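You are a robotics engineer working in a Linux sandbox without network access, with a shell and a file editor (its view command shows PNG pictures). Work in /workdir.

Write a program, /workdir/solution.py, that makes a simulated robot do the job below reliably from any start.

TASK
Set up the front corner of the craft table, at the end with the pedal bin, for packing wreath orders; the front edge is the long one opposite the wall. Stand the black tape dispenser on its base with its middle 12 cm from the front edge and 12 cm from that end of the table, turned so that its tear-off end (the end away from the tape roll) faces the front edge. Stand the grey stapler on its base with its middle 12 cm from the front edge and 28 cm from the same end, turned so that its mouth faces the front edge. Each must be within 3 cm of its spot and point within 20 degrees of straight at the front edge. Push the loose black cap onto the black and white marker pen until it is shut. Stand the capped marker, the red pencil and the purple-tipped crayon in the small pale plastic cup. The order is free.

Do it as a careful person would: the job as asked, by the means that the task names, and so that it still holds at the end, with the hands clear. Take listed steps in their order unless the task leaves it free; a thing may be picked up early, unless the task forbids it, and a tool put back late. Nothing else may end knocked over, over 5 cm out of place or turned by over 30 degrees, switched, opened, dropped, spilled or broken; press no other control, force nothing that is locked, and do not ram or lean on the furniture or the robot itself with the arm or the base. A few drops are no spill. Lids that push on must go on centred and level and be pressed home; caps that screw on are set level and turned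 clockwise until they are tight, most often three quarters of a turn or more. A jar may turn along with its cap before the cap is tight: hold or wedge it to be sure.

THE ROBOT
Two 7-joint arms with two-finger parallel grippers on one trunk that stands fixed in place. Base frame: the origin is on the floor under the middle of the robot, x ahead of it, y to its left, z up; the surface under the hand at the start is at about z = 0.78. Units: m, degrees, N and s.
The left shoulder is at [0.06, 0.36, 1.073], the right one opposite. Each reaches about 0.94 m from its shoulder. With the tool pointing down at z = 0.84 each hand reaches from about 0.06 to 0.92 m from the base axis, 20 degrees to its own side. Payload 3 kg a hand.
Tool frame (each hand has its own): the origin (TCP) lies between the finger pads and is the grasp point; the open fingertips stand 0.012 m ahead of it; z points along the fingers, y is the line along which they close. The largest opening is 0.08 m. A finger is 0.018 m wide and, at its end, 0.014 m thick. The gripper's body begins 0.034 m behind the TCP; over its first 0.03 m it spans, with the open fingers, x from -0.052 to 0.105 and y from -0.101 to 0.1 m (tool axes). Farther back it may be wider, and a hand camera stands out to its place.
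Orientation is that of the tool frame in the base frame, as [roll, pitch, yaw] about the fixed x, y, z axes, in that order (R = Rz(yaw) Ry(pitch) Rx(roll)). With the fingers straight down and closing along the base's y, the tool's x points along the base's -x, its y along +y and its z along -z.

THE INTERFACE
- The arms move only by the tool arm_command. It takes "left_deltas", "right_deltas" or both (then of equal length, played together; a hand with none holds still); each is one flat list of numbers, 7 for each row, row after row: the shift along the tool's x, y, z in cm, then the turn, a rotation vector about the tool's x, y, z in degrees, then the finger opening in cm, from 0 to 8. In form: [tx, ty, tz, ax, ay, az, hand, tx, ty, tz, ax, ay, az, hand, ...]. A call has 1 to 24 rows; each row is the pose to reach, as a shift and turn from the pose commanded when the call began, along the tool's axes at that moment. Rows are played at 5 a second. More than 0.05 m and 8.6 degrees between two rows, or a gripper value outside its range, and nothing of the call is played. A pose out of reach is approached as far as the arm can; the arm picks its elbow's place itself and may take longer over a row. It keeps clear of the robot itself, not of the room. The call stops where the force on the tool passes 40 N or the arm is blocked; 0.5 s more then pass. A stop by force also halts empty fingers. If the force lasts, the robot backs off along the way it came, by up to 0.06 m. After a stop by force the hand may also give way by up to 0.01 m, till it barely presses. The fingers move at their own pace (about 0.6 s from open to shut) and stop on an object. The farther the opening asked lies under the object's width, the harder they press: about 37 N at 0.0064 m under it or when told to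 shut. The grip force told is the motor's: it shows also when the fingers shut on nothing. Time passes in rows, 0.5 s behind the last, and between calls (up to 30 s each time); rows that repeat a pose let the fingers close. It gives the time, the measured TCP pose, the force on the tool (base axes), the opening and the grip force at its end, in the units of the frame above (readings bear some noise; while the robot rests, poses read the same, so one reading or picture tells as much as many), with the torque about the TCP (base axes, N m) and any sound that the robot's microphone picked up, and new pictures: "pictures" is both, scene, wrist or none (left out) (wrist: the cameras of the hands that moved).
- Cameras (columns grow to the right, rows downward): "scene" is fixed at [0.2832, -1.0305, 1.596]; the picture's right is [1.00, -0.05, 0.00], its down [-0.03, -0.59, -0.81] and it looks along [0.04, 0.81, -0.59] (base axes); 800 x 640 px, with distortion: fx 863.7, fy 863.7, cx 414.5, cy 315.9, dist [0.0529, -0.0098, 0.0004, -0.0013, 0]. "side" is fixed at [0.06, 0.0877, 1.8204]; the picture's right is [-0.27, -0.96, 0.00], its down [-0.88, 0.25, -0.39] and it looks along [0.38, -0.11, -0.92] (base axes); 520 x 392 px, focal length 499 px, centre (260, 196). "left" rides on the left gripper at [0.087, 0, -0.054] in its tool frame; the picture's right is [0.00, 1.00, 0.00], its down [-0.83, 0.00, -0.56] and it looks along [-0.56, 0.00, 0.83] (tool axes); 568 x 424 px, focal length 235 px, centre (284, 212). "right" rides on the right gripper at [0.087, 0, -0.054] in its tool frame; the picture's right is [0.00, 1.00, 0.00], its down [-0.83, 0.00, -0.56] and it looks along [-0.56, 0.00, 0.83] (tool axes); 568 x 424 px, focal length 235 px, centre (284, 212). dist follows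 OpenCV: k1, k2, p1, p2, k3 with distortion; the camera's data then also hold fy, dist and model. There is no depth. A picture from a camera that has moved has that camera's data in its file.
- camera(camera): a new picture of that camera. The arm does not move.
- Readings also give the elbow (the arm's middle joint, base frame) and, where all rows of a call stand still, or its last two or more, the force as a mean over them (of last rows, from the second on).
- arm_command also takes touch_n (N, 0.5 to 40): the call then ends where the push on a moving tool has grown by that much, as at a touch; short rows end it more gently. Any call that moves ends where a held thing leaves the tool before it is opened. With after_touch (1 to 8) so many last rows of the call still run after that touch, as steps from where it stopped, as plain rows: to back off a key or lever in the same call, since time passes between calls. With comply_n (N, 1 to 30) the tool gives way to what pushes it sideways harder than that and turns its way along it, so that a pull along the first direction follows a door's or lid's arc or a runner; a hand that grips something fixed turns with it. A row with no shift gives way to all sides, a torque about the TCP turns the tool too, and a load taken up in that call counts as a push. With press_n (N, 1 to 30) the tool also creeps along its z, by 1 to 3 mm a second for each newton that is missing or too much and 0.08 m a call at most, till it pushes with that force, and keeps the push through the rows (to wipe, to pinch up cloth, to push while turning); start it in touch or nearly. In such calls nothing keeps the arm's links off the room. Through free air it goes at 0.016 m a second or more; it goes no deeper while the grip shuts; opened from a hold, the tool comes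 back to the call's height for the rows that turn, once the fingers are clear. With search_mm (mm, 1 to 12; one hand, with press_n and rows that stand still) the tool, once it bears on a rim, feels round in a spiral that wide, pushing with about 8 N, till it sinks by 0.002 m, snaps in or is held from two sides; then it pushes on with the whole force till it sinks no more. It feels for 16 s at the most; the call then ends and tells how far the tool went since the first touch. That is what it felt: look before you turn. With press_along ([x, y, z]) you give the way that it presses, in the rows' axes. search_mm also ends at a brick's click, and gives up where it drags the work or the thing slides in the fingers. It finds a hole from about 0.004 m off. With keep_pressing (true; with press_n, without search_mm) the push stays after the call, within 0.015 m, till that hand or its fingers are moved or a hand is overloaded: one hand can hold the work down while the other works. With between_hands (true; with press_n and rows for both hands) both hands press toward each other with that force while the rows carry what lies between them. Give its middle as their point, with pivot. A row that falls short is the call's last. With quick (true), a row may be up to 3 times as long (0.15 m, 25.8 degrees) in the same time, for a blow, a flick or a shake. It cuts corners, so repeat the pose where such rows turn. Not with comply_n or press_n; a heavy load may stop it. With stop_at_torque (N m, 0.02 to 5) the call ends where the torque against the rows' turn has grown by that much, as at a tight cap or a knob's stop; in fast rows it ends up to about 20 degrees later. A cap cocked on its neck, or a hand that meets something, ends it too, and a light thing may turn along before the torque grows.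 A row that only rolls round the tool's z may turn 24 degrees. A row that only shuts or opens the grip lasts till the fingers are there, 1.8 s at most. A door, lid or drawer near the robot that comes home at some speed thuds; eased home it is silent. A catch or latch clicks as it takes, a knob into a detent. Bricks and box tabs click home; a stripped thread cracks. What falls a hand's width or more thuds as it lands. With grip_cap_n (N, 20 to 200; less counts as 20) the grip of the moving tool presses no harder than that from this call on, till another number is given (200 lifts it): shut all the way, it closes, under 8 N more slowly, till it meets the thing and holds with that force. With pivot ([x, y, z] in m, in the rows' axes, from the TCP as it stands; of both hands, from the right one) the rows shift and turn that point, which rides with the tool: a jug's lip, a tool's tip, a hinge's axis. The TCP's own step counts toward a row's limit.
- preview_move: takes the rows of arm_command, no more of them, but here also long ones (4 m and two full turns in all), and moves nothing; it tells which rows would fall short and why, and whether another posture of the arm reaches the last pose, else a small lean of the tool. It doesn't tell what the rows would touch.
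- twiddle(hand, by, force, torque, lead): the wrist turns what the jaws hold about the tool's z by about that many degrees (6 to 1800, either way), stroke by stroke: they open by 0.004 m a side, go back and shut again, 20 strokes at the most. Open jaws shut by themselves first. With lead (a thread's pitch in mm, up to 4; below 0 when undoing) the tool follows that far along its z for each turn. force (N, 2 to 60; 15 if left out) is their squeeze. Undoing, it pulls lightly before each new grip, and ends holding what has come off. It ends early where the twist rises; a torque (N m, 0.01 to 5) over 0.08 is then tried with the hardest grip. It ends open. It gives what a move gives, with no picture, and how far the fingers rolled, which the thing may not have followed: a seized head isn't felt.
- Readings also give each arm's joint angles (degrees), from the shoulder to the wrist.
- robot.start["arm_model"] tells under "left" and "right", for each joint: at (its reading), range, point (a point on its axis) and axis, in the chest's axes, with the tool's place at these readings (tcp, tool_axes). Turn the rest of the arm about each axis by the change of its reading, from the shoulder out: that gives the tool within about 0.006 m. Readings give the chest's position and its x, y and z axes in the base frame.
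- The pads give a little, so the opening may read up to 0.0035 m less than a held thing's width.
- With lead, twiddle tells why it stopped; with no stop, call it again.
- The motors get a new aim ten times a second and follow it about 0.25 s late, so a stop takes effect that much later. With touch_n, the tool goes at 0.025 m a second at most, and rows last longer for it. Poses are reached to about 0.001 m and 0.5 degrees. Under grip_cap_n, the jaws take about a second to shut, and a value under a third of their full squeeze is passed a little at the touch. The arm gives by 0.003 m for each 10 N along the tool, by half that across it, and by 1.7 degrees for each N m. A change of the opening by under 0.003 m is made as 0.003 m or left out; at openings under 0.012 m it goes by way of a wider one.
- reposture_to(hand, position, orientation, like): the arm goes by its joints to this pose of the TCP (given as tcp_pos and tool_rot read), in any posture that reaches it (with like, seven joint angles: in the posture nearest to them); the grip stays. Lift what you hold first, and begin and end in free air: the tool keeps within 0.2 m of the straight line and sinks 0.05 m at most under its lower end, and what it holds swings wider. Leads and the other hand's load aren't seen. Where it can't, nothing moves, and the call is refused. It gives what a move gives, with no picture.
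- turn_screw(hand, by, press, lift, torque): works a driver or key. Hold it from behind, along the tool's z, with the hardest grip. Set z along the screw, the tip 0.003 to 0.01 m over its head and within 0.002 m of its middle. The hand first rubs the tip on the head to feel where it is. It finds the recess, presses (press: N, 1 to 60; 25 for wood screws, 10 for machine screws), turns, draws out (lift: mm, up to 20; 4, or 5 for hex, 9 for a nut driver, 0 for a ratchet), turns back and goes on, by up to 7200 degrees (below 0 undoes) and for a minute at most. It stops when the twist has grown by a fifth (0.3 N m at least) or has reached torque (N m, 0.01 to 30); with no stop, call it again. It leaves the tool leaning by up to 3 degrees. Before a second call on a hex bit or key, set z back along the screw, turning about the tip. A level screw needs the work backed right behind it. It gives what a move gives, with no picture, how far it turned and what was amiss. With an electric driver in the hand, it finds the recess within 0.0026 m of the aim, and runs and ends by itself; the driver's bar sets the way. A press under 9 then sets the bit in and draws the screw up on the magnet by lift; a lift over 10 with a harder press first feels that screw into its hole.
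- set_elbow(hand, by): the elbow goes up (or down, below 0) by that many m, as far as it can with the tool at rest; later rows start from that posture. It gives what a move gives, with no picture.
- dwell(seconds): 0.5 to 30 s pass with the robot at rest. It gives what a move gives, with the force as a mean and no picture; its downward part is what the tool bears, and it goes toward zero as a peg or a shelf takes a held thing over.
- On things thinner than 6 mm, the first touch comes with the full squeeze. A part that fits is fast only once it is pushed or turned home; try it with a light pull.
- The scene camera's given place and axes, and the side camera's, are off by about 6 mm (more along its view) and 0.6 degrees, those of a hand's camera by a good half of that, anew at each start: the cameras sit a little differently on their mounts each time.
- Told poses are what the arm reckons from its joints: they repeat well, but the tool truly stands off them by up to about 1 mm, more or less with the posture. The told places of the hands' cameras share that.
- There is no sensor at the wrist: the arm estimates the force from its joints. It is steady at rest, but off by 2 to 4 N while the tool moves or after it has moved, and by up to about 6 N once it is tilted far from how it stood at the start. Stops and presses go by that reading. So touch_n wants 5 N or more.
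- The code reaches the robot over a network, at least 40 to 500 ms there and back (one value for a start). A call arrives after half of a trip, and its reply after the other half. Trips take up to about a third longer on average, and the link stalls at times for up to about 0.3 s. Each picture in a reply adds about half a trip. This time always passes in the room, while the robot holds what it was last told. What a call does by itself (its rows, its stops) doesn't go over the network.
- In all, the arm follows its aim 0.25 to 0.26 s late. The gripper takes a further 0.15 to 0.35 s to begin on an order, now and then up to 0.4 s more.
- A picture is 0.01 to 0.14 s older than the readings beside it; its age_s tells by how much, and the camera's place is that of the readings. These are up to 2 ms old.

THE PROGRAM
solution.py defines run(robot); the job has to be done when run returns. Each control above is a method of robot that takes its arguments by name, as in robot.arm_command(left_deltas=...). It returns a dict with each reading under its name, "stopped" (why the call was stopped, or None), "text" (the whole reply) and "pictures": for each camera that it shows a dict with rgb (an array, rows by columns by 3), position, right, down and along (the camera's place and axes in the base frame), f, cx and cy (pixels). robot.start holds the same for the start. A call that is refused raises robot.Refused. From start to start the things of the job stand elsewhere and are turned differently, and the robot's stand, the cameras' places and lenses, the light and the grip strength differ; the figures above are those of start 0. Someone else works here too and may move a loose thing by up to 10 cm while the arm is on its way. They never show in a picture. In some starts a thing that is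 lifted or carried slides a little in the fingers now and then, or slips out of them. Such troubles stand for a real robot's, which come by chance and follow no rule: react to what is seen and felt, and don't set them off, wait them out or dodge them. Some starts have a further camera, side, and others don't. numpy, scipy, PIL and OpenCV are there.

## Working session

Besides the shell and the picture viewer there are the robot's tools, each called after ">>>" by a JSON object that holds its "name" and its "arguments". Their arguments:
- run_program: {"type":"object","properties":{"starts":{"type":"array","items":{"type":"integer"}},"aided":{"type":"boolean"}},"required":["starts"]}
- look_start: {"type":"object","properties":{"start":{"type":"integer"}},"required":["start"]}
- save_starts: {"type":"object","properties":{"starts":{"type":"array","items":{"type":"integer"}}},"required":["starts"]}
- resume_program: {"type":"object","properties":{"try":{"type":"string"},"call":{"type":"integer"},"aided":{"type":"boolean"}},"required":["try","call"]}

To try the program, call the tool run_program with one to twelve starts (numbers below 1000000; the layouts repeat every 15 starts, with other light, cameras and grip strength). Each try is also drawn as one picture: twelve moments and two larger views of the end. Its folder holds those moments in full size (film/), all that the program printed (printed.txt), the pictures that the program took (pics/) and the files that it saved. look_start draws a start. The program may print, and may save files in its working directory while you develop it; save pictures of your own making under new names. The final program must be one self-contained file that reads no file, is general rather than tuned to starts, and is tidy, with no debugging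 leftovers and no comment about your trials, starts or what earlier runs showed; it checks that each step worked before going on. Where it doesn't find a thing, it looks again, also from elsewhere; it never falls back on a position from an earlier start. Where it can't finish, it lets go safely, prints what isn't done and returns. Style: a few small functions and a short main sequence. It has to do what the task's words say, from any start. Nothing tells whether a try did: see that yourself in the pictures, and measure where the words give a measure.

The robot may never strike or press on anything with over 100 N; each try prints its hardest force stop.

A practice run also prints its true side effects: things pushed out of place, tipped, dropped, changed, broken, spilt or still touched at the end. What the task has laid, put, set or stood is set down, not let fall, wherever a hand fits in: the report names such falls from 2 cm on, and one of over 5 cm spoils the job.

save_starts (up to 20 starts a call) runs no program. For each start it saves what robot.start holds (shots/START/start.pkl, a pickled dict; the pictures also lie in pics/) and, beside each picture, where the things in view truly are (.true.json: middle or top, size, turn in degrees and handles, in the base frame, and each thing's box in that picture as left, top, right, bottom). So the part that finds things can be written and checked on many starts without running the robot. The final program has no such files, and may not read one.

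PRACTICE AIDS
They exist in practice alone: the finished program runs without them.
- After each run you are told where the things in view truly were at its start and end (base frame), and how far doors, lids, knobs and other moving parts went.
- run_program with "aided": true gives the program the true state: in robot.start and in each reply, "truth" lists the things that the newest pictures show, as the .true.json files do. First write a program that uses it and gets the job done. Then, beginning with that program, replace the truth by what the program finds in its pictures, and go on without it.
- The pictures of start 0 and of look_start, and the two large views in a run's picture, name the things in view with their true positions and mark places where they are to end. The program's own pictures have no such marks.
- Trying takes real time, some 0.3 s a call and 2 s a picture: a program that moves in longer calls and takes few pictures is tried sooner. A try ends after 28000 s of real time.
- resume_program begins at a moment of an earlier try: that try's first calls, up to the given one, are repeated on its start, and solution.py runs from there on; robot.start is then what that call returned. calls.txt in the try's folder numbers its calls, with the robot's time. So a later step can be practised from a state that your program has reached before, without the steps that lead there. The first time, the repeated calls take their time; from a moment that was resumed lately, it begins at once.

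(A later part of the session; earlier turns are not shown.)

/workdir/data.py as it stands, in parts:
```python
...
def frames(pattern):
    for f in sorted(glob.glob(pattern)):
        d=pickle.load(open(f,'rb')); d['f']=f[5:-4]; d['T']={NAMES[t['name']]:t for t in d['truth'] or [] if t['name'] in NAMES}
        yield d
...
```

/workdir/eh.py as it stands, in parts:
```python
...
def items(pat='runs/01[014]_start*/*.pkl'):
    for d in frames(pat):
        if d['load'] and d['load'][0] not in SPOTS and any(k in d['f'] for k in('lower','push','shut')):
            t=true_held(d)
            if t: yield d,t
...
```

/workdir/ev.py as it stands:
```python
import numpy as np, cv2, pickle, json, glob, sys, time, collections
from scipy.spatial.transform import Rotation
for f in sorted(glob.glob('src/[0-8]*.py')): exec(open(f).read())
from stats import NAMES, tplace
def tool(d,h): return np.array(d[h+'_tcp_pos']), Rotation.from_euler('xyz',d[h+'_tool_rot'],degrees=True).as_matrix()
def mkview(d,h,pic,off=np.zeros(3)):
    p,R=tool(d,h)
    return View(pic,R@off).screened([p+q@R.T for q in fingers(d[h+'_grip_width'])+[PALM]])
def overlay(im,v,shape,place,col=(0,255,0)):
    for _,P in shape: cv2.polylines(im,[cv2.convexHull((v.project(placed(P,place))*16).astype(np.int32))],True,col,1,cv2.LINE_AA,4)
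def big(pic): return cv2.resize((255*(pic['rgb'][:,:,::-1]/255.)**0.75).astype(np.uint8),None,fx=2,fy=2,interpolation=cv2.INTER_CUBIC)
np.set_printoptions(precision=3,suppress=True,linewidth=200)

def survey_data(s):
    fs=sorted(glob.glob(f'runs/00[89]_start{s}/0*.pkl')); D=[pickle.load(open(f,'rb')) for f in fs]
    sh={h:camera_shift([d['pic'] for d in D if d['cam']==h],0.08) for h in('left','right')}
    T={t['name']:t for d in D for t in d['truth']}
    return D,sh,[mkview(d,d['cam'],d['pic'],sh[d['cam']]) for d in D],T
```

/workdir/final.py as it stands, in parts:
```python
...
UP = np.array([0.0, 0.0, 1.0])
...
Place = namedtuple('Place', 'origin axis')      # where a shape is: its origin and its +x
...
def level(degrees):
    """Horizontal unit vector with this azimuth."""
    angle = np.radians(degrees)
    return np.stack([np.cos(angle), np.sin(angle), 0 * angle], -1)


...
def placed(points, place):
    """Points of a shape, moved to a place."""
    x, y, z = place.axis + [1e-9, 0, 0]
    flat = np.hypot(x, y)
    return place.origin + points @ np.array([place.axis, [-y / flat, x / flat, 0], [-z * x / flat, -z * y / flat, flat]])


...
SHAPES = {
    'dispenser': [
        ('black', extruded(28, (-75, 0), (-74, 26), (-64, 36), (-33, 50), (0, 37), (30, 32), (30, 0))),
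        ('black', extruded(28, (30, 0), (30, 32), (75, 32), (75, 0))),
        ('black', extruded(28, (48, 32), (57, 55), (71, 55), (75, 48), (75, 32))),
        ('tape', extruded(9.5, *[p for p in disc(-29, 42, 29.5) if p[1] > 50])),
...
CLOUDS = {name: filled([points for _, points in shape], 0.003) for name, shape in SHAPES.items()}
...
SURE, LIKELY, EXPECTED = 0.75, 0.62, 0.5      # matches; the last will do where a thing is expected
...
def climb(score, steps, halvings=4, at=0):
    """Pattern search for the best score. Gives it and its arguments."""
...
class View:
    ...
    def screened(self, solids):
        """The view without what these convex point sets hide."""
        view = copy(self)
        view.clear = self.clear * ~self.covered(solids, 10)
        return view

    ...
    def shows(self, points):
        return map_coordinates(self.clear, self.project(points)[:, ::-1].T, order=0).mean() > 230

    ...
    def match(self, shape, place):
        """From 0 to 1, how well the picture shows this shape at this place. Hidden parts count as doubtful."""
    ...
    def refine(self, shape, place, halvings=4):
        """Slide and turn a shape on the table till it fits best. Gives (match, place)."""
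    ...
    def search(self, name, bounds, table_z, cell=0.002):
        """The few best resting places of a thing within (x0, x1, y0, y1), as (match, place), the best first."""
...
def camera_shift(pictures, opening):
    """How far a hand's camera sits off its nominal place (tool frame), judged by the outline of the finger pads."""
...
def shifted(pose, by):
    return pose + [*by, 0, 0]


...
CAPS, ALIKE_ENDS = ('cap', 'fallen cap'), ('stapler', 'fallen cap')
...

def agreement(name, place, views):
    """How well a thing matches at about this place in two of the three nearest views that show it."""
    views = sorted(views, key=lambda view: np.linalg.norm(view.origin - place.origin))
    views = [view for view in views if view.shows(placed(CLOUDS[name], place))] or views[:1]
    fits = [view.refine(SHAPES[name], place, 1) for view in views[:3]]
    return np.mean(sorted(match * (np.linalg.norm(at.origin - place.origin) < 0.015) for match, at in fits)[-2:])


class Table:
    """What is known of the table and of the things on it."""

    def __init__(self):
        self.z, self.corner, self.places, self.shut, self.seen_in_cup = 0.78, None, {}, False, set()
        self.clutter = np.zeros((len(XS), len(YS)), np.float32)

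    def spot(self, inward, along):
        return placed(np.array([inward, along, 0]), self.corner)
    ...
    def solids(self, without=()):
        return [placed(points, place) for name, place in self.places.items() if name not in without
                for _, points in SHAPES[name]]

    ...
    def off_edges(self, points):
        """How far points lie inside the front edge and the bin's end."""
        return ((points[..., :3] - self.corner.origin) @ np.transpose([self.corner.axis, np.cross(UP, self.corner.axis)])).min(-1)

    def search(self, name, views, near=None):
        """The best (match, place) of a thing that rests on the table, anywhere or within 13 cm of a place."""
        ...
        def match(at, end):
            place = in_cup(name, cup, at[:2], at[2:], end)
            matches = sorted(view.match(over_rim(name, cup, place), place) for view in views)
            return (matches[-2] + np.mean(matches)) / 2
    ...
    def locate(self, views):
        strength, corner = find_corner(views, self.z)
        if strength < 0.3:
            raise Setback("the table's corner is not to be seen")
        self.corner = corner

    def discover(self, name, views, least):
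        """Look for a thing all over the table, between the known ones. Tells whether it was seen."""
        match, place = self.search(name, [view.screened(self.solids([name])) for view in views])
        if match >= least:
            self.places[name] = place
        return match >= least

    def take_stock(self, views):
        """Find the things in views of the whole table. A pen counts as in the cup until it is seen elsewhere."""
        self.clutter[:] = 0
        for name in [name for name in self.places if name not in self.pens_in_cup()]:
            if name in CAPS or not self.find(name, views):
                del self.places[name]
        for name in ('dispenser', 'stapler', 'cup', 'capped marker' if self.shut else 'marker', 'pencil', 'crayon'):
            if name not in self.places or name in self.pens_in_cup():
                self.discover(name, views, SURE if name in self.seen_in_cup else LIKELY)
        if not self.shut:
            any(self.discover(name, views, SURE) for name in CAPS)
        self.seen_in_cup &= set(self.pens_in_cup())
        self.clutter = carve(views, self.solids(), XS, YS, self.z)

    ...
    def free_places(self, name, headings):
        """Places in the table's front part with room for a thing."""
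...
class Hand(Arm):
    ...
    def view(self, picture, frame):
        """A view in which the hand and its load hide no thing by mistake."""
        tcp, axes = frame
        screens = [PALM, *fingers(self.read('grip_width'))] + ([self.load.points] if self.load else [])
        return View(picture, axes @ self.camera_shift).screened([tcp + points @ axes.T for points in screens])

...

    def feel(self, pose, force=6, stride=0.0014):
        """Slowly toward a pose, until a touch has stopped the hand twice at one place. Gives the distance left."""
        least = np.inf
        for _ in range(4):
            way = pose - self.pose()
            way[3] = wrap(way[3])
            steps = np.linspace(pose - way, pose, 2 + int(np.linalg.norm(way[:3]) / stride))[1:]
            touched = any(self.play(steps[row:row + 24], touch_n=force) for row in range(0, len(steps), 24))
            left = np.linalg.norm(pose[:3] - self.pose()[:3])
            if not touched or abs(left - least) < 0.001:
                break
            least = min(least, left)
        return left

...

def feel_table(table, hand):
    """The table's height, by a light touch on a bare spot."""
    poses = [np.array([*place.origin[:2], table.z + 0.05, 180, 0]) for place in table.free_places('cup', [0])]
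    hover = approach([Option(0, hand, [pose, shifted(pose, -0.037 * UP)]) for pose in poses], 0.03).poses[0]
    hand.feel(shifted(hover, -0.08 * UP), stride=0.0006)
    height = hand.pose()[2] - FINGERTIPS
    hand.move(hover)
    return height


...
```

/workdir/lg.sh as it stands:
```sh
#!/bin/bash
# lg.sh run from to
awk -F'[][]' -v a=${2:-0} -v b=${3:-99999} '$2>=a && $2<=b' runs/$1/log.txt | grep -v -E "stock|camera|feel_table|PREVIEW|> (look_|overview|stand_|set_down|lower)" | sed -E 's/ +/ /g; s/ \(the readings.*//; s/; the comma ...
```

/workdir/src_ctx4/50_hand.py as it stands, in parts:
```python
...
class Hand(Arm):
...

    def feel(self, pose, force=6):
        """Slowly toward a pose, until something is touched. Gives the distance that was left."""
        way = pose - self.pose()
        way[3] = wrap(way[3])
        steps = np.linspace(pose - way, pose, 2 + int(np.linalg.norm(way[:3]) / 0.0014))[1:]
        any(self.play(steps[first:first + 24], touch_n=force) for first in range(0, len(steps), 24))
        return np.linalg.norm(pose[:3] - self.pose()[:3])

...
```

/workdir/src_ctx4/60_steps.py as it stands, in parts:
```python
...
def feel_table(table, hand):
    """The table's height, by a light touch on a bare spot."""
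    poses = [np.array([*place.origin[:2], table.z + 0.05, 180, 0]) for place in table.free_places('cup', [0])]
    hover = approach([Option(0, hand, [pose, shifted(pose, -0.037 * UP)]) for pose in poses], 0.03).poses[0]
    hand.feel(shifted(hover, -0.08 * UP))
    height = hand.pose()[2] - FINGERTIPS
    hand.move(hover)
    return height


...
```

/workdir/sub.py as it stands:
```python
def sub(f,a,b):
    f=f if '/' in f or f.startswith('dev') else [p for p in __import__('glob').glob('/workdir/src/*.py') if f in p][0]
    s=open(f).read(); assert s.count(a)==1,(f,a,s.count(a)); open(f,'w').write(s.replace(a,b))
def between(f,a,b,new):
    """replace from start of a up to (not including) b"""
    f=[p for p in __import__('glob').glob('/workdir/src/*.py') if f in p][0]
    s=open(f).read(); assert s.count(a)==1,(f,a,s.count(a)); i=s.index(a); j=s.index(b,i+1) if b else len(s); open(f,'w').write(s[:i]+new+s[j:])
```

>>> {"name": "run_program", "arguments": {"starts": [30,31,34,35,36,37,38,33], "aided": true}}

```text
start 30: the program ran to its end; ended at 889 s after 444 calls; force stops 0; side effects: none; picture: runs/019_start30/film.png
truly, at the start (base frame, m): marker pen middle [0.491, -0.06, 0.789], turned 0.0 degrees; glue stick cup middle [0.578, 0.0, 0.81], turned 92.0 degrees; pencil middle [0.3, 0.03, 0.784], turned -90.0 degrees; crayon middle [0.438, 0.185, 0.784], turned -142.0 degrees; tape dispenser middle [0.43, 0.05, 0.816], turned -120.0 degrees; craft table right corner top [0.38, -0.16, 0.78], turned -90.0 degrees; stapler middle [0.342, 0.365, 0.796], turned -90.0 degrees; bead jar lid middle [0.765, -0.205, 0.859], turned -90.0 degrees; stapler arm middle [0.342, 0.364, 0.821], turned to -0.0 degrees (shut 0.0, open 9.0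); sponge middle [0.68, -0.29, 0.796]; bead jar middle [0.765, -0.205, 0.821], turned -90.0 degrees; marker pen cap middle [0.49, -0.26, 0.802], turned -90.0 degrees; small bowl middle [0.66, -0.13, 0.801], turned -90.0 degrees; brush water jar middle [0.82, -0.31, 0.822], turned -90.0 degrees; paint dish middle [0.835, -0.11, 0.793], turned -90.0 degrees
truly, at the end (base frame, m): marker pen middle [0.427, 0.016, 0.789], turned 0.0 degrees; glue stick cup middle [0.578, 0.0, 0.81], turned 92.0 degrees; pencil middle [0.3, 0.03, 0.784], turned -90.0 degrees; crayon middle [0.585, -0.001, 0.822], turned 167.0 degrees; tape dispenser middle [0.369, -0.258, 0.816], turned 0.0 degrees; craft table right corner top [0.38, -0.16, 0.78], turned -90.0 degrees; stapler middle [0.368, -0.098, 0.796], turned 0.0 degrees
truly, parts that move: stapler arm turns from 0 (shut) to 9 (open) degrees: -0 at the start, -0 to -0 on the way, -0 at the end
Setback: the cap slipped out of the fingers
Setback: the fingers missed the cap
Setback: the dispenser slipped out of the fingers
Setback: the fingers missed the cap
Setback: the fingers missed the cap
Setback: the cap is not where it was
Not done: the capped marker is not in its place.
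Done: the dispenser is in its place.
Done: the stapler is in its place.
Done: the crayon is in its place.
Not done: the pencil is not in its place.
cpu 103 calls 443 MB 419

start 31: the program ran to its end; ended at 577 s after 294 calls; force stops 0; side effects: none; picture: runs/019_start31/film.png
truly, at the start (base frame, m): marker pen middle [0.491, 0.04, 0.789], turned 0.0 degrees; glue stick cup middle [0.638, 0.129, 0.81], turned 17.0 degrees; pencil middle [0.27, 0.147, 0.784], turned -77.0 degrees; crayon middle [0.493, 0.408, 0.784], turned 68.0 degrees; tape dispenser middle [0.43, 0.15, 0.816], turned -120.0 degrees; craft table right corner top [0.38, -0.06, 0.78], turned -90.0 degrees; stapler middle [0.369, 0.475, 0.796], turned -90.0 degrees; bead jar lid middle [0.765, -0.105, 0.859], turned -90.0 degrees; small bowl middle [0.66, -0.03, 0.801], turned -90.0 degrees; marker pen cap middle [0.49, -0.16, 0.802], turned -90.0 degrees; sponge middle [0.68, -0.19, 0.796]; bead jar middle [0.765, -0.105, 0.821], turned -90.0 degrees; stapler arm middle [0.369, 0.474, 0.821], turned to -0.0 degrees (shut 0.0, open 9.0); brush water jar middle [0.82, -0.21, 0.822], turned -90.0 degrees; paint dish middle [0.835, -0.01, 0.793], turned -90.0 degrees; plywood plaque middle [0.8, 0.13, 0.783], turned -86.0 degrees
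truly, at the end (base frame, m): marker pen middle [0.639, 0.114, 0.84], turned -163.0 degrees; glue stick cup middle [0.638, 0.128, 0.81], turned 16.0 degrees; pencil middle [0.625, 0.121, 0.87], turned 92.0 degrees; crayon middle [0.631, 0.141, 0.825], turned -122.0 degrees; tape dispenser middle [0.369, -0.159, 0.816], turned 0.0 degrees; craft table right corner top [0.38, -0.06, 0.78], turned -90.0 degrees; stapler middle [0.371, 0.003, 0.796], turned 0.0 degrees
truly, parts that move: stapler arm turns from 0 (shut) to 9 (open) degrees: -0 at the start, -0 to 0.3 on the way, -0 at the end
Setback: the fingers missed the stapler
Done: the capped marker is in its place.
Done: the dispenser is in its place.
Done: the stapler is in its place.
Done: the crayon is in its place.
Done: the pencil is in its place.
cpu 110 calls 294 MB 457

start 34: the program ran to its end; ended at 602 s after 270 calls; force stops 0; side effects: none; picture: runs/019_start34/film.png
truly, at the start (base frame, m): marker pen middle [0.441, 0.04, 0.789], turned 0.0 degrees; glue stick cup middle [0.55, 0.216, 0.81], turned -112.0 degrees; pencil middle [0.265, 0.185, 0.784], turned 85.0 degrees; crayon middle [0.404, 0.482, 0.784], turned -20.0 degrees; tape dispenser middle [0.38, 0.15, 0.816], turned -120.0 degrees; craft table right corner top [0.33, -0.06, 0.78], turned -90.0 degrees; stapler middle [0.395, 0.347, 0.796], turned -90.0 degrees; stapler arm middle [0.395, 0.346, 0.821], turned to -0.0 degrees (shut 0.0, open 9.0); bead jar lid middle [0.715, -0.105, 0.859], turned -90.0 degrees; small bowl middle [0.61, -0.03, 0.801], turned -90.0 degrees; bead jar middle [0.715, -0.105, 0.821], turned -90.0 degrees; marker pen cap middle [0.44, -0.16, 0.802], turned -90.0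 degrees; sponge middle [0.63, -0.19, 0.796]; paint dish middle [0.785, -0.01, 0.793], turned -90.0 degrees; plywood plaque middle [0.75, 0.13, 0.783], turned -86.0 degrees; brush water jar middle [0.77, -0.21, 0.822], turned -90.0 degrees
truly, at the end (base frame, m): marker pen middle [0.557, 0.204, 0.841], turned -180.0 degrees; glue stick cup middle [0.553, 0.218, 0.81], turned -114.0 degrees; pencil middle [0.54, 0.193, 0.864], turned 98.0 degrees; crayon middle [0.544, 0.225, 0.823], turned -86.0 degrees; tape dispenser middle [0.321, -0.158, 0.816], turned 0.0 degrees; craft table right corner top [0.33, -0.06, 0.78], turned -90.0 degrees; stapler middle [0.32, 0.0, 0.796], turned 0.0 degrees
truly, parts that move: stapler arm turns from 0 (shut) to 9 (open) degrees: -0 at the start, -0 to 0.2 on the way, -0 at the end
Done: the capped marker is in its place.
Done: the dispenser is in its place.
Done: the stapler is in its place.
Done: the crayon is in its place.
Done: the pencil is in its place.
cpu 112 calls 269 MB 459

start 35: the program ran to its end; ended at 672 s after 297 calls; force stops 0; side effects: none; picture: runs/019_start35/film.png
truly, at the start (base frame, m): marker pen middle [0.441, 0.04, 0.789], turned 0.0 degrees; glue stick cup middle [0.453, -0.076, 0.81], turned 33.0 degrees; pencil middle [0.22, 0.184, 0.784], turned -75.0 degrees; crayon middle [0.433, 0.403, 0.784], turned 153.0 degrees; tape dispenser middle [0.38, 0.15, 0.816], turned -120.0 degrees; craft table right corner top [0.33, -0.06, 0.78], turned -90.0 degrees; stapler middle [0.357, 0.319, 0.796], turned -90.0 degrees; marker pen cap middle [0.44, -0.16, 0.802], turned -90.0 degrees; bead jar lid middle [0.715, -0.105, 0.859], turned -90.0 degrees;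 sponge middle [0.63, -0.19, 0.796]; small bowl middle [0.61, -0.03, 0.801], turned -90.0 degrees; bead jar middle [0.715, -0.105, 0.821], turned -90.0 degrees; stapler arm middle [0.357, 0.318, 0.821], turned to -0.0 degrees (shut 0.0, open 9.0); brush water jar middle [0.77, -0.21, 0.822], turned -90.0 degrees; paint dish middle [0.785, -0.01, 0.793], turned -90.0 degrees
truly, at the end (base frame, m): marker pen middle [0.451, -0.091, 0.84], turned -165.0 degrees; glue stick cup middle [0.453, -0.076, 0.81], turned 33.0 degrees; pencil middle [0.465, -0.048, 0.86], turned 90.0 degrees; crayon middle [0.436, -0.076, 0.83], turned -42.0 degrees; tape dispenser middle [0.316, -0.16, 0.816], turned 0.0 degrees; craft table right corner top [0.33, -0.06, 0.78], turned -90.0 degrees; stapler middle [0.319, 0.001, 0.796], turned 0.0 degrees
truly, parts that move: stapler arm turns from 0 (shut) to 9 (open) degrees: -0 at the start, -0 to -0 on the way, -0 at the end
Setback: the stapler slipped out of the fingers
Done: the capped marker is in its place.
Done: the dispenser is in its place.
Done: the stapler is in its place.
Done: the crayon is in its place.
Done: the pencil is in its place.
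cpu 149 calls 297 MB 459

start 36: the program ran to its end; ended at 562 s after 244 calls; force stops 0; side effects: none; picture: runs/019_start36/film.png
truly, at the start (base frame, m): marker pen middle [0.491, -0.11, 0.789], turned 0.0 degrees; glue stick cup middle [0.551, -0.204, 0.81], turned 113.0 degrees; pencil middle [0.304, 0.159, 0.784], turned -94.0 degrees; crayon middle [0.405, 0.322, 0.784], turned 92.0 degrees; tape dispenser middle [0.43, 0.0, 0.816], turned -120.0 degrees; craft table right corner top [0.38, -0.21, 0.78], turned -90.0 degrees; stapler middle [0.302, 0.341, 0.796], turned -90.0 degrees; marker pen cap middle [0.49, -0.31, 0.802], turned -90.0 degrees; small bowl middle [0.66, -0.18, 0.801], turned -90.0 degrees; bead jar lid middle [0.765, -0.255, 0.859], turned -90.0 degrees; sponge middle [0.68, -0.34, 0.796]; bead jar middle [0.765, -0.255, 0.821], turned -90.0 degrees; stapler arm middle [0.302, 0.34, 0.821], turned to -0.0 degrees (shut 0.0, open 9.0); brush water jar middle [0.82, -0.36, 0.822], turned -90.0 degrees
truly, at the end (base frame, m): marker pen middle [0.555, -0.177, 0.841], turned 161.0 degrees; glue stick cup middle [0.553, -0.162, 0.81], turned 95.0 degrees; pencil middle [0.537, -0.161, 0.87], turned 91.0 degrees; crayon middle [0.548, -0.153, 0.823], turned -107.0 degrees; tape dispenser middle [0.366, -0.309, 0.816], turned 0.0 degrees; craft table right corner top [0.38, -0.21, 0.78], turned -90.0 degrees; stapler middle [0.365, -0.149, 0.796], turned 0.0 degrees; marker pen cap middle [0.549, -0.201, 0.888], turned -55.0 degrees
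truly, parts that move: stapler arm turns from 0 (shut) to 9 (open) degrees: -0 at the start, -0 to -0 on the way, -0 at the end
Done: the capped marker is in its place.
Done: the dispenser is in its place.
Done: the stapler is in its place.
Done: the crayon is in its place.
Done: the pencil is in its place.
cpu 99 calls 243 MB 441

start 37: the program ran to its end; ended at 667 s after 293 calls; force stops 0; side effects: none; picture: runs/019_start37/film.png
truly, at the start (base frame, m): marker pen middle [0.541, -0.01, 0.789], turned 0.0 degrees; glue stick cup middle [0.714, 0.135, 0.81], turned -107.0 degrees; pencil middle [0.384, 0.138, 0.784], turned 97.0 degrees; crayon middle [0.402, 0.281, 0.784], turned -20.0 degrees; tape dispenser middle [0.519, 0.145, 0.816], turned -120.0 degrees; craft table right corner top [0.43, -0.11, 0.78], turned -90.0 degrees; stapler middle [0.371, 0.441, 0.796], turned -90.0 degrees; small bowl middle [0.71, -0.08, 0.801], turned -90.0 degrees; bead jar lid middle [0.815, -0.155, 0.859], turned -90.0 degrees; marker pen cap middle [0.54, -0.21, 0.802], turned -90.0 degrees; sponge middle [0.73, -0.24, 0.796]; bead jar middle [0.815, -0.155, 0.821], turned -90.0 degrees; stapler arm middle [0.371, 0.44, 0.821], turned to -0.0 degrees (shut 0.0, open 9.0); paint dish middle [0.885, -0.06, 0.793], turned -90.0 degrees; brush water jar middle [0.87, -0.26, 0.822], turned -90.0 degrees; plywood plaque middle [0.85, 0.08, 0.783], turned -86.0 degrees
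truly, at the end (base frame, m): marker pen middle [0.729, 0.128, 0.841], turned 153.0 degrees; glue stick cup middle [0.715, 0.134, 0.81], turned -108.0 degrees; pencil middle [0.701, 0.124, 0.87], turned 166.0 degrees; crayon middle [0.703, 0.136, 0.823], turned -63.0 degrees; tape dispenser middle [0.421, -0.21, 0.816], turned 0.0 degrees; craft table right corner top [0.43, -0.11, 0.78], turned -90.0 degrees; stapler middle [0.419, -0.049, 0.796], turned 0.0 degrees
truly, parts that move: stapler arm turns from 0 (shut) to 9 (open) degrees: -0 at the start, -0 to 0.4 on the way, -0 at the end
Setback: the crayon slipped out of the fingers
Done: the capped marker is in its place.
Done: the dispenser is in its place.
Done: the stapler is in its place.
Done: the crayon is in its place.
Done: the pencil is in its place.
cpu 105 calls 293 MB 430

start 38: the program ran to its end; ended at 508 s after 253 calls; force stops 0; side effects: none; picture: runs/019_start38/film.png
truly, at the start (base frame, m): marker pen middle [0.491, 0.04, 0.789], turned 0.0 degrees; glue stick cup middle [0.555, 0.159, 0.81], turned -15.0 degrees; pencil middle [0.262, 0.139, 0.784], turned 88.0 degrees; crayon middle [0.408, 0.375, 0.784], turned 132.0 degrees; tape dispenser middle [0.43, 0.15, 0.816], turned -120.0 degrees; craft table right corner top [0.38, -0.06, 0.78], turned -90.0 degrees; stapler middle [0.5, 0.491, 0.796], turned -90.0 degrees; stapler arm middle [0.5, 0.489, 0.821], turned to -0.0 degrees (shut 0.0, open 9.0); bead jar lid middle [0.765, -0.105, 0.859], turned -90.0 degrees; marker pen cap middle [0.49, -0.16, 0.802], turned -90.0 degrees; small bowl middle [0.66, -0.03, 0.801], turned -90.0 degrees; sponge middle [0.68, -0.19, 0.796]; bead jar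 middle [0.765, -0.105, 0.821], turned -90.0 degrees; brush water jar middle [0.82, -0.21, 0.822], turned -90.0 degrees; paint dish middle [0.835, -0.01, 0.793], turned -90.0 degrees
truly, at the end (base frame, m): marker pen middle [0.556, 0.144, 0.84], turned -164.0 degrees; glue stick cup middle [0.556, 0.158, 0.81], turned -15.0 degrees; pencil middle [0.543, 0.13, 0.859], turned 89.0 degrees; crayon middle [0.571, 0.159, 0.83], turned -117.0 degrees; tape dispenser middle [0.368, -0.159, 0.816], turned 0.0 degrees; craft table right corner top [0.38, -0.06, 0.78], turned -90.0 degrees; stapler middle [0.371, 0.001, 0.796], turned 0.0 degrees
truly, parts that move: stapler arm turns from 0 (shut) to 9 (open) degrees: -0 at the start, -0 to -0 on the way, -0 at the end
Done: the capped marker is in its place.
Done: the dispenser is in its place.
Done: the stapler is in its place.
Done: the crayon is in its place.
Done: the pencil is in its place.
cpu 91 calls 253 MB 430

start 33: the program ran to its end; ended at 556 s after 247 calls; force stops 1, the hardest at 40 N; side effects: none; picture: runs/019_start33/film.png
truly, at the start (base frame, m): marker pen middle [0.541, -0.01, 0.789], turned 0.0 degrees; glue stick cup middle [0.672, 0.069, 0.81], turned -140.0 degrees; pencil middle [0.349, 0.113, 0.784], turned -110.0 degrees; crayon middle [0.431, 0.39, 0.784], turned 10.0 degrees; tape dispenser middle [0.48, 0.1, 0.816], turned -120.0 degrees; craft table right corner top [0.43, -0.11, 0.78], turned -90.0 degrees; stapler middle [0.521, 0.448, 0.796], turned -90.0 degrees; marker pen cap middle [0.54, -0.21, 0.802], turned -90.0 degrees; stapler arm middle [0.521, 0.446, 0.821], turned to -0.0 degrees (shut 0.0, open 9.0); small bowl middle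 [0.71, -0.08, 0.801], turned -90.0 degrees; bead jar lid middle [0.815, -0.155, 0.859], turned -90.0 degrees; sponge middle [0.73, -0.24, 0.796]; bead jar middle [0.815, -0.155, 0.821], turned -90.0 degrees
truly, at the end (base frame, m): marker pen middle [0.675, 0.055, 0.84], turned -165.0 degrees; glue stick cup middle [0.672, 0.069, 0.81], turned -140.0 degrees; pencil middle [0.664, 0.039, 0.858], turned 95.0 degrees; crayon middle [0.689, 0.071, 0.83], turned 140.0 degrees; tape dispenser middle [0.419, -0.211, 0.816], turned 0.0 degrees; craft table right corner top [0.43, -0.11, 0.78], turned -90.0 degrees; stapler middle [0.421, -0.051, 0.796], turned 0.0 degrees
truly, parts that move: stapler arm turns from 0 (shut) to 9 (open) degrees: -0 at the start, -0 to 0.1 on the way, -0 at the end
Done: the capped marker is in its place.
Done: the dispenser is in its place.
Done: the stapler is in its place.
Done: the crayon is in its place.
Done: the pencil is in its place.
cpu 93 calls 247 MB 429
```

```bash
cd /workdir; W=140 ./lg.sh 019_start30 40 999 | grep -E "cap|SETB|grip|feel" | head -70; grep -B3 -A1 "40 N" runs/019_start33/log.txt | cut -c1-140; W=140 ./lg.sh 019_start31 100 999 | grep -B7 "SETB"
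```

```text
[41] feel right left mm 45.1 F [-0.6 0.2 2.3]
[52] feel left left mm 0.4 F [-0.8 -1.3 0.2]
[53] grip left 0 0.0169
[56] > fetch cap
[59] find cap True 0.89 err mm [0.5, -0.2, 0.5] az 0 tilt 0 true -90.0 0
[62] feel right left mm 0.8 F [-0.5 1.4 2. ]
[63] grip right 0 0.0177
[66] grip right 0.041999999999999996 0.0417
[66] SETBACK the cap slipped out of the fingers
[73] feel left left mm 9.6 F [-0.3 -0.2 -1.1]
[74] grip left 0.041999999999999996 0.0419
[76] truth cap [0.517, -0.177, 0.789] -41.0 90 pic 9
[106] feel left left mm 1.1 F [-1.1 -0.8 -0.8]
[107] grip left 0 0.0167
[110] > fetch cap
[115] find cap True 0.77 err mm [-7.0, -12.6, 13.5] az 0 tilt 0 true -41.0 90
[118] feel right left mm 0.2 F [-1.3 -1.2 1.5]
[119] grip right 0 0.0
[120] grip right 0.041999999999999996 0.042
[121] SETBACK the fingers missed the cap
[128] feel left left mm 8.1 F [ 0.8 -0.3 0. ]
[129] grip left 0.041999999999999996 0.0416
[168] feel right left mm 0.7 F [1. 0.2 3.1]
[169] grip right 0 0.058
[172] grip right 0.08 0.08
[172] SETBACK the dispenser slipped out of the fingers
[209] feel left left mm 1.1 F [-1.1 -0.9 -1.1]
[210] grip left 0 0.0579
[214] feel left left mm 12.4 F [-1. -0.7 -5.4]
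[215] grip left 0.08 0.0799
[237] feel right left mm 0.7 F [0.9 0.4 3.8]
[238] grip right 0 0.0354
[243] feel right left mm 7.6 F [-0.6 -1.2 1.2]
[244] grip right 0.061 0.0614
[259] feel right left mm 0.4 F [-0.7 -1.5 3.1]
[260] grip right 0 0.0068
[268] feel right left mm 11.0 F [4.7 2.1 4.9]
[270] grip right 0.018000000000000002 0.0177
[291] feel left left mm 0.7 F [-2.6 -0.6 3.7]
[292] grip left 0 0.0167
[295] > fetch cap
[300] find cap True 0.58 err mm [-13.5, -3.0, 13.5] az 0 tilt 0 true -41.0 90
[303] feel right left mm 0.2 F [-0.5 -1.4 4. ]
[304] grip right 0 0.0
[305] grip right 0.041999999999999996 0.0418
[306] SETBACK the fingers missed the cap
[313] feel left left mm 5.9 F [ 0.1 -0.3 -0.3]
[314] grip left 0.041999999999999996 0.0416
[356] feel left left mm 0.8 F [-1.8 0. -0.9]
[357] grip left 0 0.0167
[360] > fetch cap
[365] find cap True 0.59 err mm [-13.7, -4.7, 13.5] az 0 tilt 0 true -41.0 90
[368] feel right left mm 0.2 F [-0.4 -1. 3.1]
[369] grip right 0 0.0
[370] grip right 0.041999999999999996 0.0422
[371] SETBACK the fingers missed the cap
[378] feel left left mm 7.9 F [-0.9 -1. 0.5]
[379] grip left 0.041999999999999996 0.0417
[421] feel left left mm 0.5 F [-0.9 -0.7 0.1]
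[422] grip left 0 0.0167
[425] > fetch cap
[430] find cap False 0.38 err mm [-7.0, -6.0, 13.5] az 0 tilt 0 true -41.0 90
[430] SETBACK the cap is not where it was
[438] feel left left mm 7.0 F [-0.6 -0.6 1.1]
[439] grip left 0.041999999999999996 0.0416
[22]    stock 0.78 [ 0.3  -0.33  0.78] {'dispenser': [0.481, 0.1], 'stapler': [0.52, 0.45], 'cup': [0.672, 0.07], 'marker': [0.542, -0.009],
[22]    > feel_table left
[26]      approach left [  0.4    0.47   0.83 180.     0.  ] j [-22   1   4 164   0  15 -18]
[29]      STOP stopped in row 16 (left hand): the force on the tool passed its limit at 40 N (the readings are from after the stop); the com
[30]      feel left left mm 42.3 F [ 1.  -0.4 -0.8]
[123] find dispenser True 0.69 err mm [4.0, 0.6, -36.1] az -179 tilt 90 true 0.0 0
[130] find stapler True 0.64 err mm [-1.7, 0.9, -16.1] az 92 tilt 90 true -90.0 0
[130] > fetch stapler
[134] approach left [ 0.367 0.47 0.906 91.611 -15. ] j [ -24 -17 0 164 21 41 -130]
[135] find stapler True 0.69 err mm [-0.7, -0.6, -16.1] az 90 tilt 90 true -90.0 0
[138] feel left left mm 12.1 F [ 1.1 -2.3 4.1]
[139] grip left 0.061 0.0606
[140] SETBACK the fingers missed the stapler
```

```bash
cd /workdir && for r in runs/01[679]_start*; do grep -h -A5 "> feel_table" $r/log.txt 2>/dev/null| grep -E "approach|feel [lr]" | head -4 | sed -E 's/\[ */[/g; s/ +/ /g' | awk -v r=${r#runs/} 'BEGIN{printf "%s ",r} /approach/{printf "| %s %s %s ", $3,$4,$5} /feel/{printf "%s ",$6} END{print ""}'; done
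cat > /tmp/pv.py <<'EOF'
import sys; sys.path.insert(0,'/workdir')
from data import *
def test(D,tag):
    sh={h:camera_shift([d['pic'] for d in D if d['cam']==h],0.08) for h in('left','right')}
    V=[mkview(d,d['cam'],d['pic'],sh[d['cam']]) for d in D]; T={n:t for d in D for n,t in d['T'].items()}
    c=np.array(T['cap']['centre']); t=Table(); t.corner=Place(np.array([0.1,-.6,.78]),level(0)); out=[]
    for n in CAPS:
        m,p=t.search(n,V,Place(c,level(0)))
        W=[v for v in sorted(V,key=lambda v:np.linalg.norm(v.origin-p.origin)) if v.shows(placed(CLOUDS[n],p))]
        def moved(by): return Place(p.origin+[by[0],by[1],0],Rotation.from_rotvec(UP*by[2]).apply(p.axis))
        best,by=climb(lambda by:np.mean([v.match(SHAPES[n],moved(by)) for v in W]),[.004,.004,.05],2)
        out.append(f"{n} {m:.2f} joint {best:.2f} {[round(v.match(SHAPES[n],moved(by)),2) for v in W]} e{np.linalg.norm((p.origin-c)[:2])*1e3:.0f}")
    print(tag,T['cap']['tilt'],' | '.join(out),flush=True)
for r,ks in eval(sys.argv[1]):
    D=list(frames(f'runs/{r}/*_overview.pkl'))
    for k in ks: test(D[6*k:6*k+6],f'{r}.{k}')
EOF
export OMP_NUM_THREADS=1; python3 /tmp/pv.py "[('019_start30',range(6)),('018_start2',(0,1))]" > /tmp/0.txt & python3 /tmp/pv.py "[(r,[0]) for r in '017_start13 017_start14 017_start9 016_start12 019_start34 019_start35 019_start36 019_start37'.split()]" > /tmp/1.txt; wait; cat /tmp/0.txt /tmp/1.txt
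```

```text
016_start10 | left [0.48 0.273 42.4 | right [0.64 0.073 44.2 
016_start11 | left [0.637 0.32 44.2 | right [0.477 0.17 42.3 
016_start12 | left [0.63 0.371 42.3 | right [0.55 0.121 42.3 
016_start3 | left [0.4 0.473 42.3 | right [0.44 0.273 42.2 
016_start7 
016_start9 | left [0.52 0.323 47.8 | right [0.64 -0.077 42.3 
017_start13 | left [0.4 0.521 42.4 | right [0.6 -0.079 42.1 
017_start14 | left [0.469 0.521 42.1 | right [0.549 -0.079 42.3 
017_start2 | left [0.443 0.419 42.4 | right [0.603 -0.181 43.0 
017_start7 | left [0.546 0.471 41.8 | right [0.596 -0.128 42.6 
017_start9 | left [0.52 0.323 42.4 | right [0.64 -0.077 42.3 
019_start30 | left [0.509 0.422 42.5 | right [0.589 0.172 45.1 
019_start31 | left [0.509 0.521 42.4 | right [0.549 -0.079 42.6 
019_start33 | left [0.4 0.47 42.3 | right [0.44 0.27 42.5 
019_start34 | left [0.501 0.521 44.6 | right [0.501 -0.079 42.2 
019_start35 | left [0.418 0.521 42.1 | right [0.538 0.121 42.2 
019_start36 | left [0.466 0.371 42.3 | right [0.586 -0.029 42.5 
019_start37 | left [0.52 0.47 42.7 | right [0.6 -0.13 42.2 
019_start38 | left [0.392 0.521 42.3 | right [0.552 -0.079 41.9 
019_start30.0 0 cap 0.87 joint 0.83 [0.78, 0.86, 0.84] e2 | fallen cap 0.75 joint 0.61 [0.63, 0.67, 0.53] e173
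019_start30.1 90 cap 0.77 joint 0.67 [0.76, 0.62, 0.62] e9 | fallen cap 0.91 joint 0.84 [0.8, 0.86, 0.87] e2
019_start30.2 90 cap 0.78 joint 0.51 [0.78, 0.55, 0.75, 0.34, 0.33, 0.31] e13 | fallen cap 0.89 joint 0.82 [0.76, 0.83, 0.86, 0.86, 0.81] e2
019_start30.3 90 cap 0.77 joint 0.66 [0.75, 0.57, 0.67] e11 | fallen cap 0.89 joint 0.83 [0.82, 0.79, 0.86] e2
019_start30.4 90 cap 0.77 joint 0.67 [0.63, 0.77, 0.6] e10 | fallen cap 0.90 joint 0.83 [0.77, 0.84, 0.86, 0.85, 0.85, 0.82] e2
019_start30.5 90 cap 0.78 joint 0.50 [0.74, 0.54, 0.74, 0.34, 0.32, 0.31] e11 | fallen cap 0.89 joint 0.83 [0.82, 0.76, 0.86, 0.85, 0.86, 0.83] e1
018_start2.0 90 cap 0.56 joint 0.55 [0.55, 0.55] e29 | fallen cap 0.90 joint 0.86 [0.87, 0.84] e2
018_start2.1 90 cap 0.70 joint 0.44 [0.58, 0.73, 0.3, 0.29, 0.29] e15 | fallen cap 0.89 joint 0.82 [0.79, 0.84, 0.85, 0.84, 0.8] e2
017_start13.0 0 cap 0.84 joint 0.83 [0.77, 0.8, 0.86, 0.86, 0.87] e2 | fallen cap 0.57 joint 0.59 [0.45, 0.52, 0.49, 0.76, 0.73, 0.6] e15
017_start14.0 0 cap 0.85 joint 0.83 [0.84, 0.81, 0.85] e2 | fallen cap 0.70 joint 0.58 [0.5, 0.46, 0.48, 0.63, 0.77, 0.65] e7
017_start9.0 0 cap 0.85 joint 0.84 [0.85, 0.83, 0.84] e2 | fallen cap 0.76 joint 0.60 [0.56, 0.47, 0.78] e9
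016_start12.0 0 cap 0.85 joint 0.85 [0.85, 0.85, 0.84] e2 | fallen cap 0.87 joint 0.70 [0.53, 0.76, 0.81] e13
019_start34.0 0 cap 0.80 joint 0.79 [0.8, 0.8, 0.78] e3 | fallen cap 0.75 joint 0.53 [0.57, 0.53, 0.47, 0.62, 0.54, 0.45] e171
019_start35.0 0 cap 0.82 joint 0.68 [0.8, 0.81, 0.79, 0.6, 0.51, 0.57] e11 | fallen cap 0.76 joint 0.48 [0.62, 0.66, 0.69, 0.26, 0.32, 0.31] e170
019_start36.0 0 cap 0.84 joint 0.82 [0.79, 0.84, 0.84] e2 | fallen cap 0.75 joint 0.62 [0.6, 0.68, 0.58] e173
019_start37.0 0 cap 0.84 joint 0.82 [0.82, 0.8, 0.85] e2 | fallen cap 0.73 joint 0.61 [0.67, 0.65, 0.51] e178
```

```bash
cd /workdir && cat > /tmp/ed.py <<'EOF'
import sys; sys.path.insert(0,'/workdir')
from sub import *
between('40_', "def agreement(", "class Table:", '''def showing(name, place, views):
    """The three nearest views that show a thing's place."""
    views = sorted(views, key=lambda view: np.linalg.norm(view.origin - place.origin))
    return [view for view in views if view.shows(placed(CLOUDS[name], place))][:3] or views[:1]


def agreement(name, place, views):
    """How well a thing matches at about this place in two views."""
    fits = [view.refine(SHAPES[name], place, 1) for view in showing(name, place, views)]
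    return np.mean(sorted(match * (np.linalg.norm(at.origin - place.origin) < 0.015) for match, at in fits)[-2:])


''')
between('40_', "    def discover(self", "    def take_stock(self", '''    def discover(self, names, views, least):
        """Look all over the table, between the known things, for a thing that has one of these shapes."""
        views, found = [view.screened(self.solids(names)) for view in views], []
        for name in names:
            match, place = self.search(name, views)
            if match >= least:
                found.append((np.mean([view.match(SHAPES[name], place) for view in showing(name, place, views)]), name, place))
        if found:
            _, name, place = max(found)
            self.places[name] = place

''')
sub('40_', "self.discover(name, views, SURE if", "self.discover([name], views, SURE if")
sub('40_', "any(self.discover(name, views, SURE) for name in CAPS)", "self.discover(CAPS, views, SURE)")
sub('50_', "def feel(self, pose, force=6, stride=0.0014):", "def feel(self, pose, force=6):")
sub('50_', "np.linalg.norm(way[:3]) / stride))", "np.linalg.norm(way[:3]) / 0.0014))")
between('60_', "def feel_table(", "    hover = approach", '''def feel_table(table, hand):
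    """The table's height, by a light touch on a bare spot before the mat."""
    poses = [np.array([*place.origin[:2], table.z + 0.05, 180, 0]) for place in table.free_places('cup', [0])
             if table.off_edges(place.origin) < 0.24]
''')
sub('60_', "    hand.feel(shifted(hover, -0.08 * UP), stride=0.0006)", "    hand.feel(shifted(hover, -0.08 * UP))")
EOF
python3 /tmp/ed.py; cat > /tmp/pv.py <<'EOF'
import sys; sys.path.insert(0,'/workdir')
from data import *
for r,ks in eval(sys.argv[1]):
    A=list(frames(f'runs/{r}/*_overview.pkl'))
    for k in ks:
        D=A[6*k:6*k+6]; sh={h:camera_shift([d['pic'] for d in D if d['cam']==h],0.08) for h in('left','right')}
        V=[mkview(d,d['cam'],d['pic'],sh[d['cam']]) for d in D]; T={n:t for d in D for n,t in d['T'].items()}
        t=Table(); t.locate(V); t.take_stock(V)
        print(r,k,T['cap']['tilt'],{n[:4]:round(np.linalg.norm((p.origin-T[n.split()[-1]]['centre'])[:2])*1e3) for n,p in t.places.items()},flush=True)
EOF
export OMP_NUM_THREADS=1; python3 /tmp/pv.py "[('019_start30',range(6)),('018_start2',(0,1))]" > /tmp/0.txt & python3 /tmp/pv.py "[(r,[0]) for r in '017_start13 017_start14 017_start9 016_start12 019_start34 019_start35 019_start36 019_start37'.split()]" > /tmp/1.txt; wait; cat /tmp/0.txt /tmp/1.txt; sed -n 134,141p runs/019_start31/calls.txt; grep "truth stapler" runs/019_start31/log.txt;  W=140 ./lg.sh 019_start31 160 180 | grep -A4 "fetch stapler"
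```

```text
019_start30 0 0 {'disp': 2, 'stap': 2, 'cup': 2, 'mark': 3, 'penc': 1, 'cray': 1, 'cap': 0}
019_start30 1 90 {'disp': 2, 'stap': 1, 'cup': 2, 'penc': 2, 'cray': 1, 'fall': 2}
019_start30 2 90 {'disp': 1, 'stap': 2, 'cup': 1, 'mark': 1, 'penc': 1, 'cray': 3, 'fall': 1}
019_start30 3 90 {'disp': 2, 'stap': 2, 'cup': 0, 'mark': 3, 'penc': 1, 'cray': 1, 'fall': 2}
019_start30 4 90 {'disp': 1, 'stap': 4, 'cup': 3, 'mark': 3, 'penc': 1, 'fall': 2}
019_start30 5 90 {'disp': 2, 'stap': 4, 'cup': 2, 'mark': 1, 'penc': 3, 'fall': 3}
018_start2 0 90 {'disp': 0, 'stap': 2, 'cup': 2, 'mark': 2, 'penc': 4, 'cray': 1, 'fall': 2}
018_start2 1 90 {'disp': 0, 'stap': 11, 'cup': 3, 'mark': 3, 'penc': 4, 'cray': 1, 'fall': 5}
017_start13 0 0 {'disp': 1, 'stap': 2, 'cup': 4, 'mark': 2, 'penc': 2, 'cray': 1, 'cap': 1}
017_start14 0 0 {'disp': 3, 'stap': 1, 'cup': 3, 'mark': 2, 'penc': 3, 'cray': 3, 'cap': 2}
017_start9 0 0 {'disp': 0, 'stap': 1, 'cup': 2, 'mark': 1, 'penc': 1, 'cray': 2, 'cap': 3}
016_start12 0 0 {'disp': 3, 'stap': 3, 'cup': 2, 'mark': 1, 'penc': 5, 'cray': 2, 'cap': 0}
019_start34 0 0 {'disp': 2, 'stap': 4, 'cup': 2, 'mark': 2, 'penc': 3, 'cray': 4, 'cap': 3}
019_start35 0 0 {'disp': 1, 'stap': 1, 'cup': 1, 'mark': 3, 'penc': 1, 'cray': 2, 'cap': 2}
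019_start36 0 0 {'disp': 3, 'stap': 2, 'cup': 2, 'mark': 4, 'penc': 3, 'cray': 1, 'cap': 3}
019_start37 0 0 {'disp': 2, 'stap': 3, 'cup': 3, 'mark': 3, 'penc': 3, 'cray': 3, 'cap': 2}
134 274.1 s arm_command
135 274.2 s camera
136 277.4 s arm_command
137 282.8 s arm_command
138 284.1 s arm_command
139 284.8 s arm_command
140 286.0 s arm_command
141 287.7 s arm_command
[5]        truth stapler [0.369, 0.475, 0.796] -90.0 0 pic 1
[145]        truth stapler [0.389, 0.533, 0.796] -89.0 0 pic 23
[193]        truth stapler [0.371, 0.003, 0.796] 0.0 0 pic 33
[177] > fetch stapler
```

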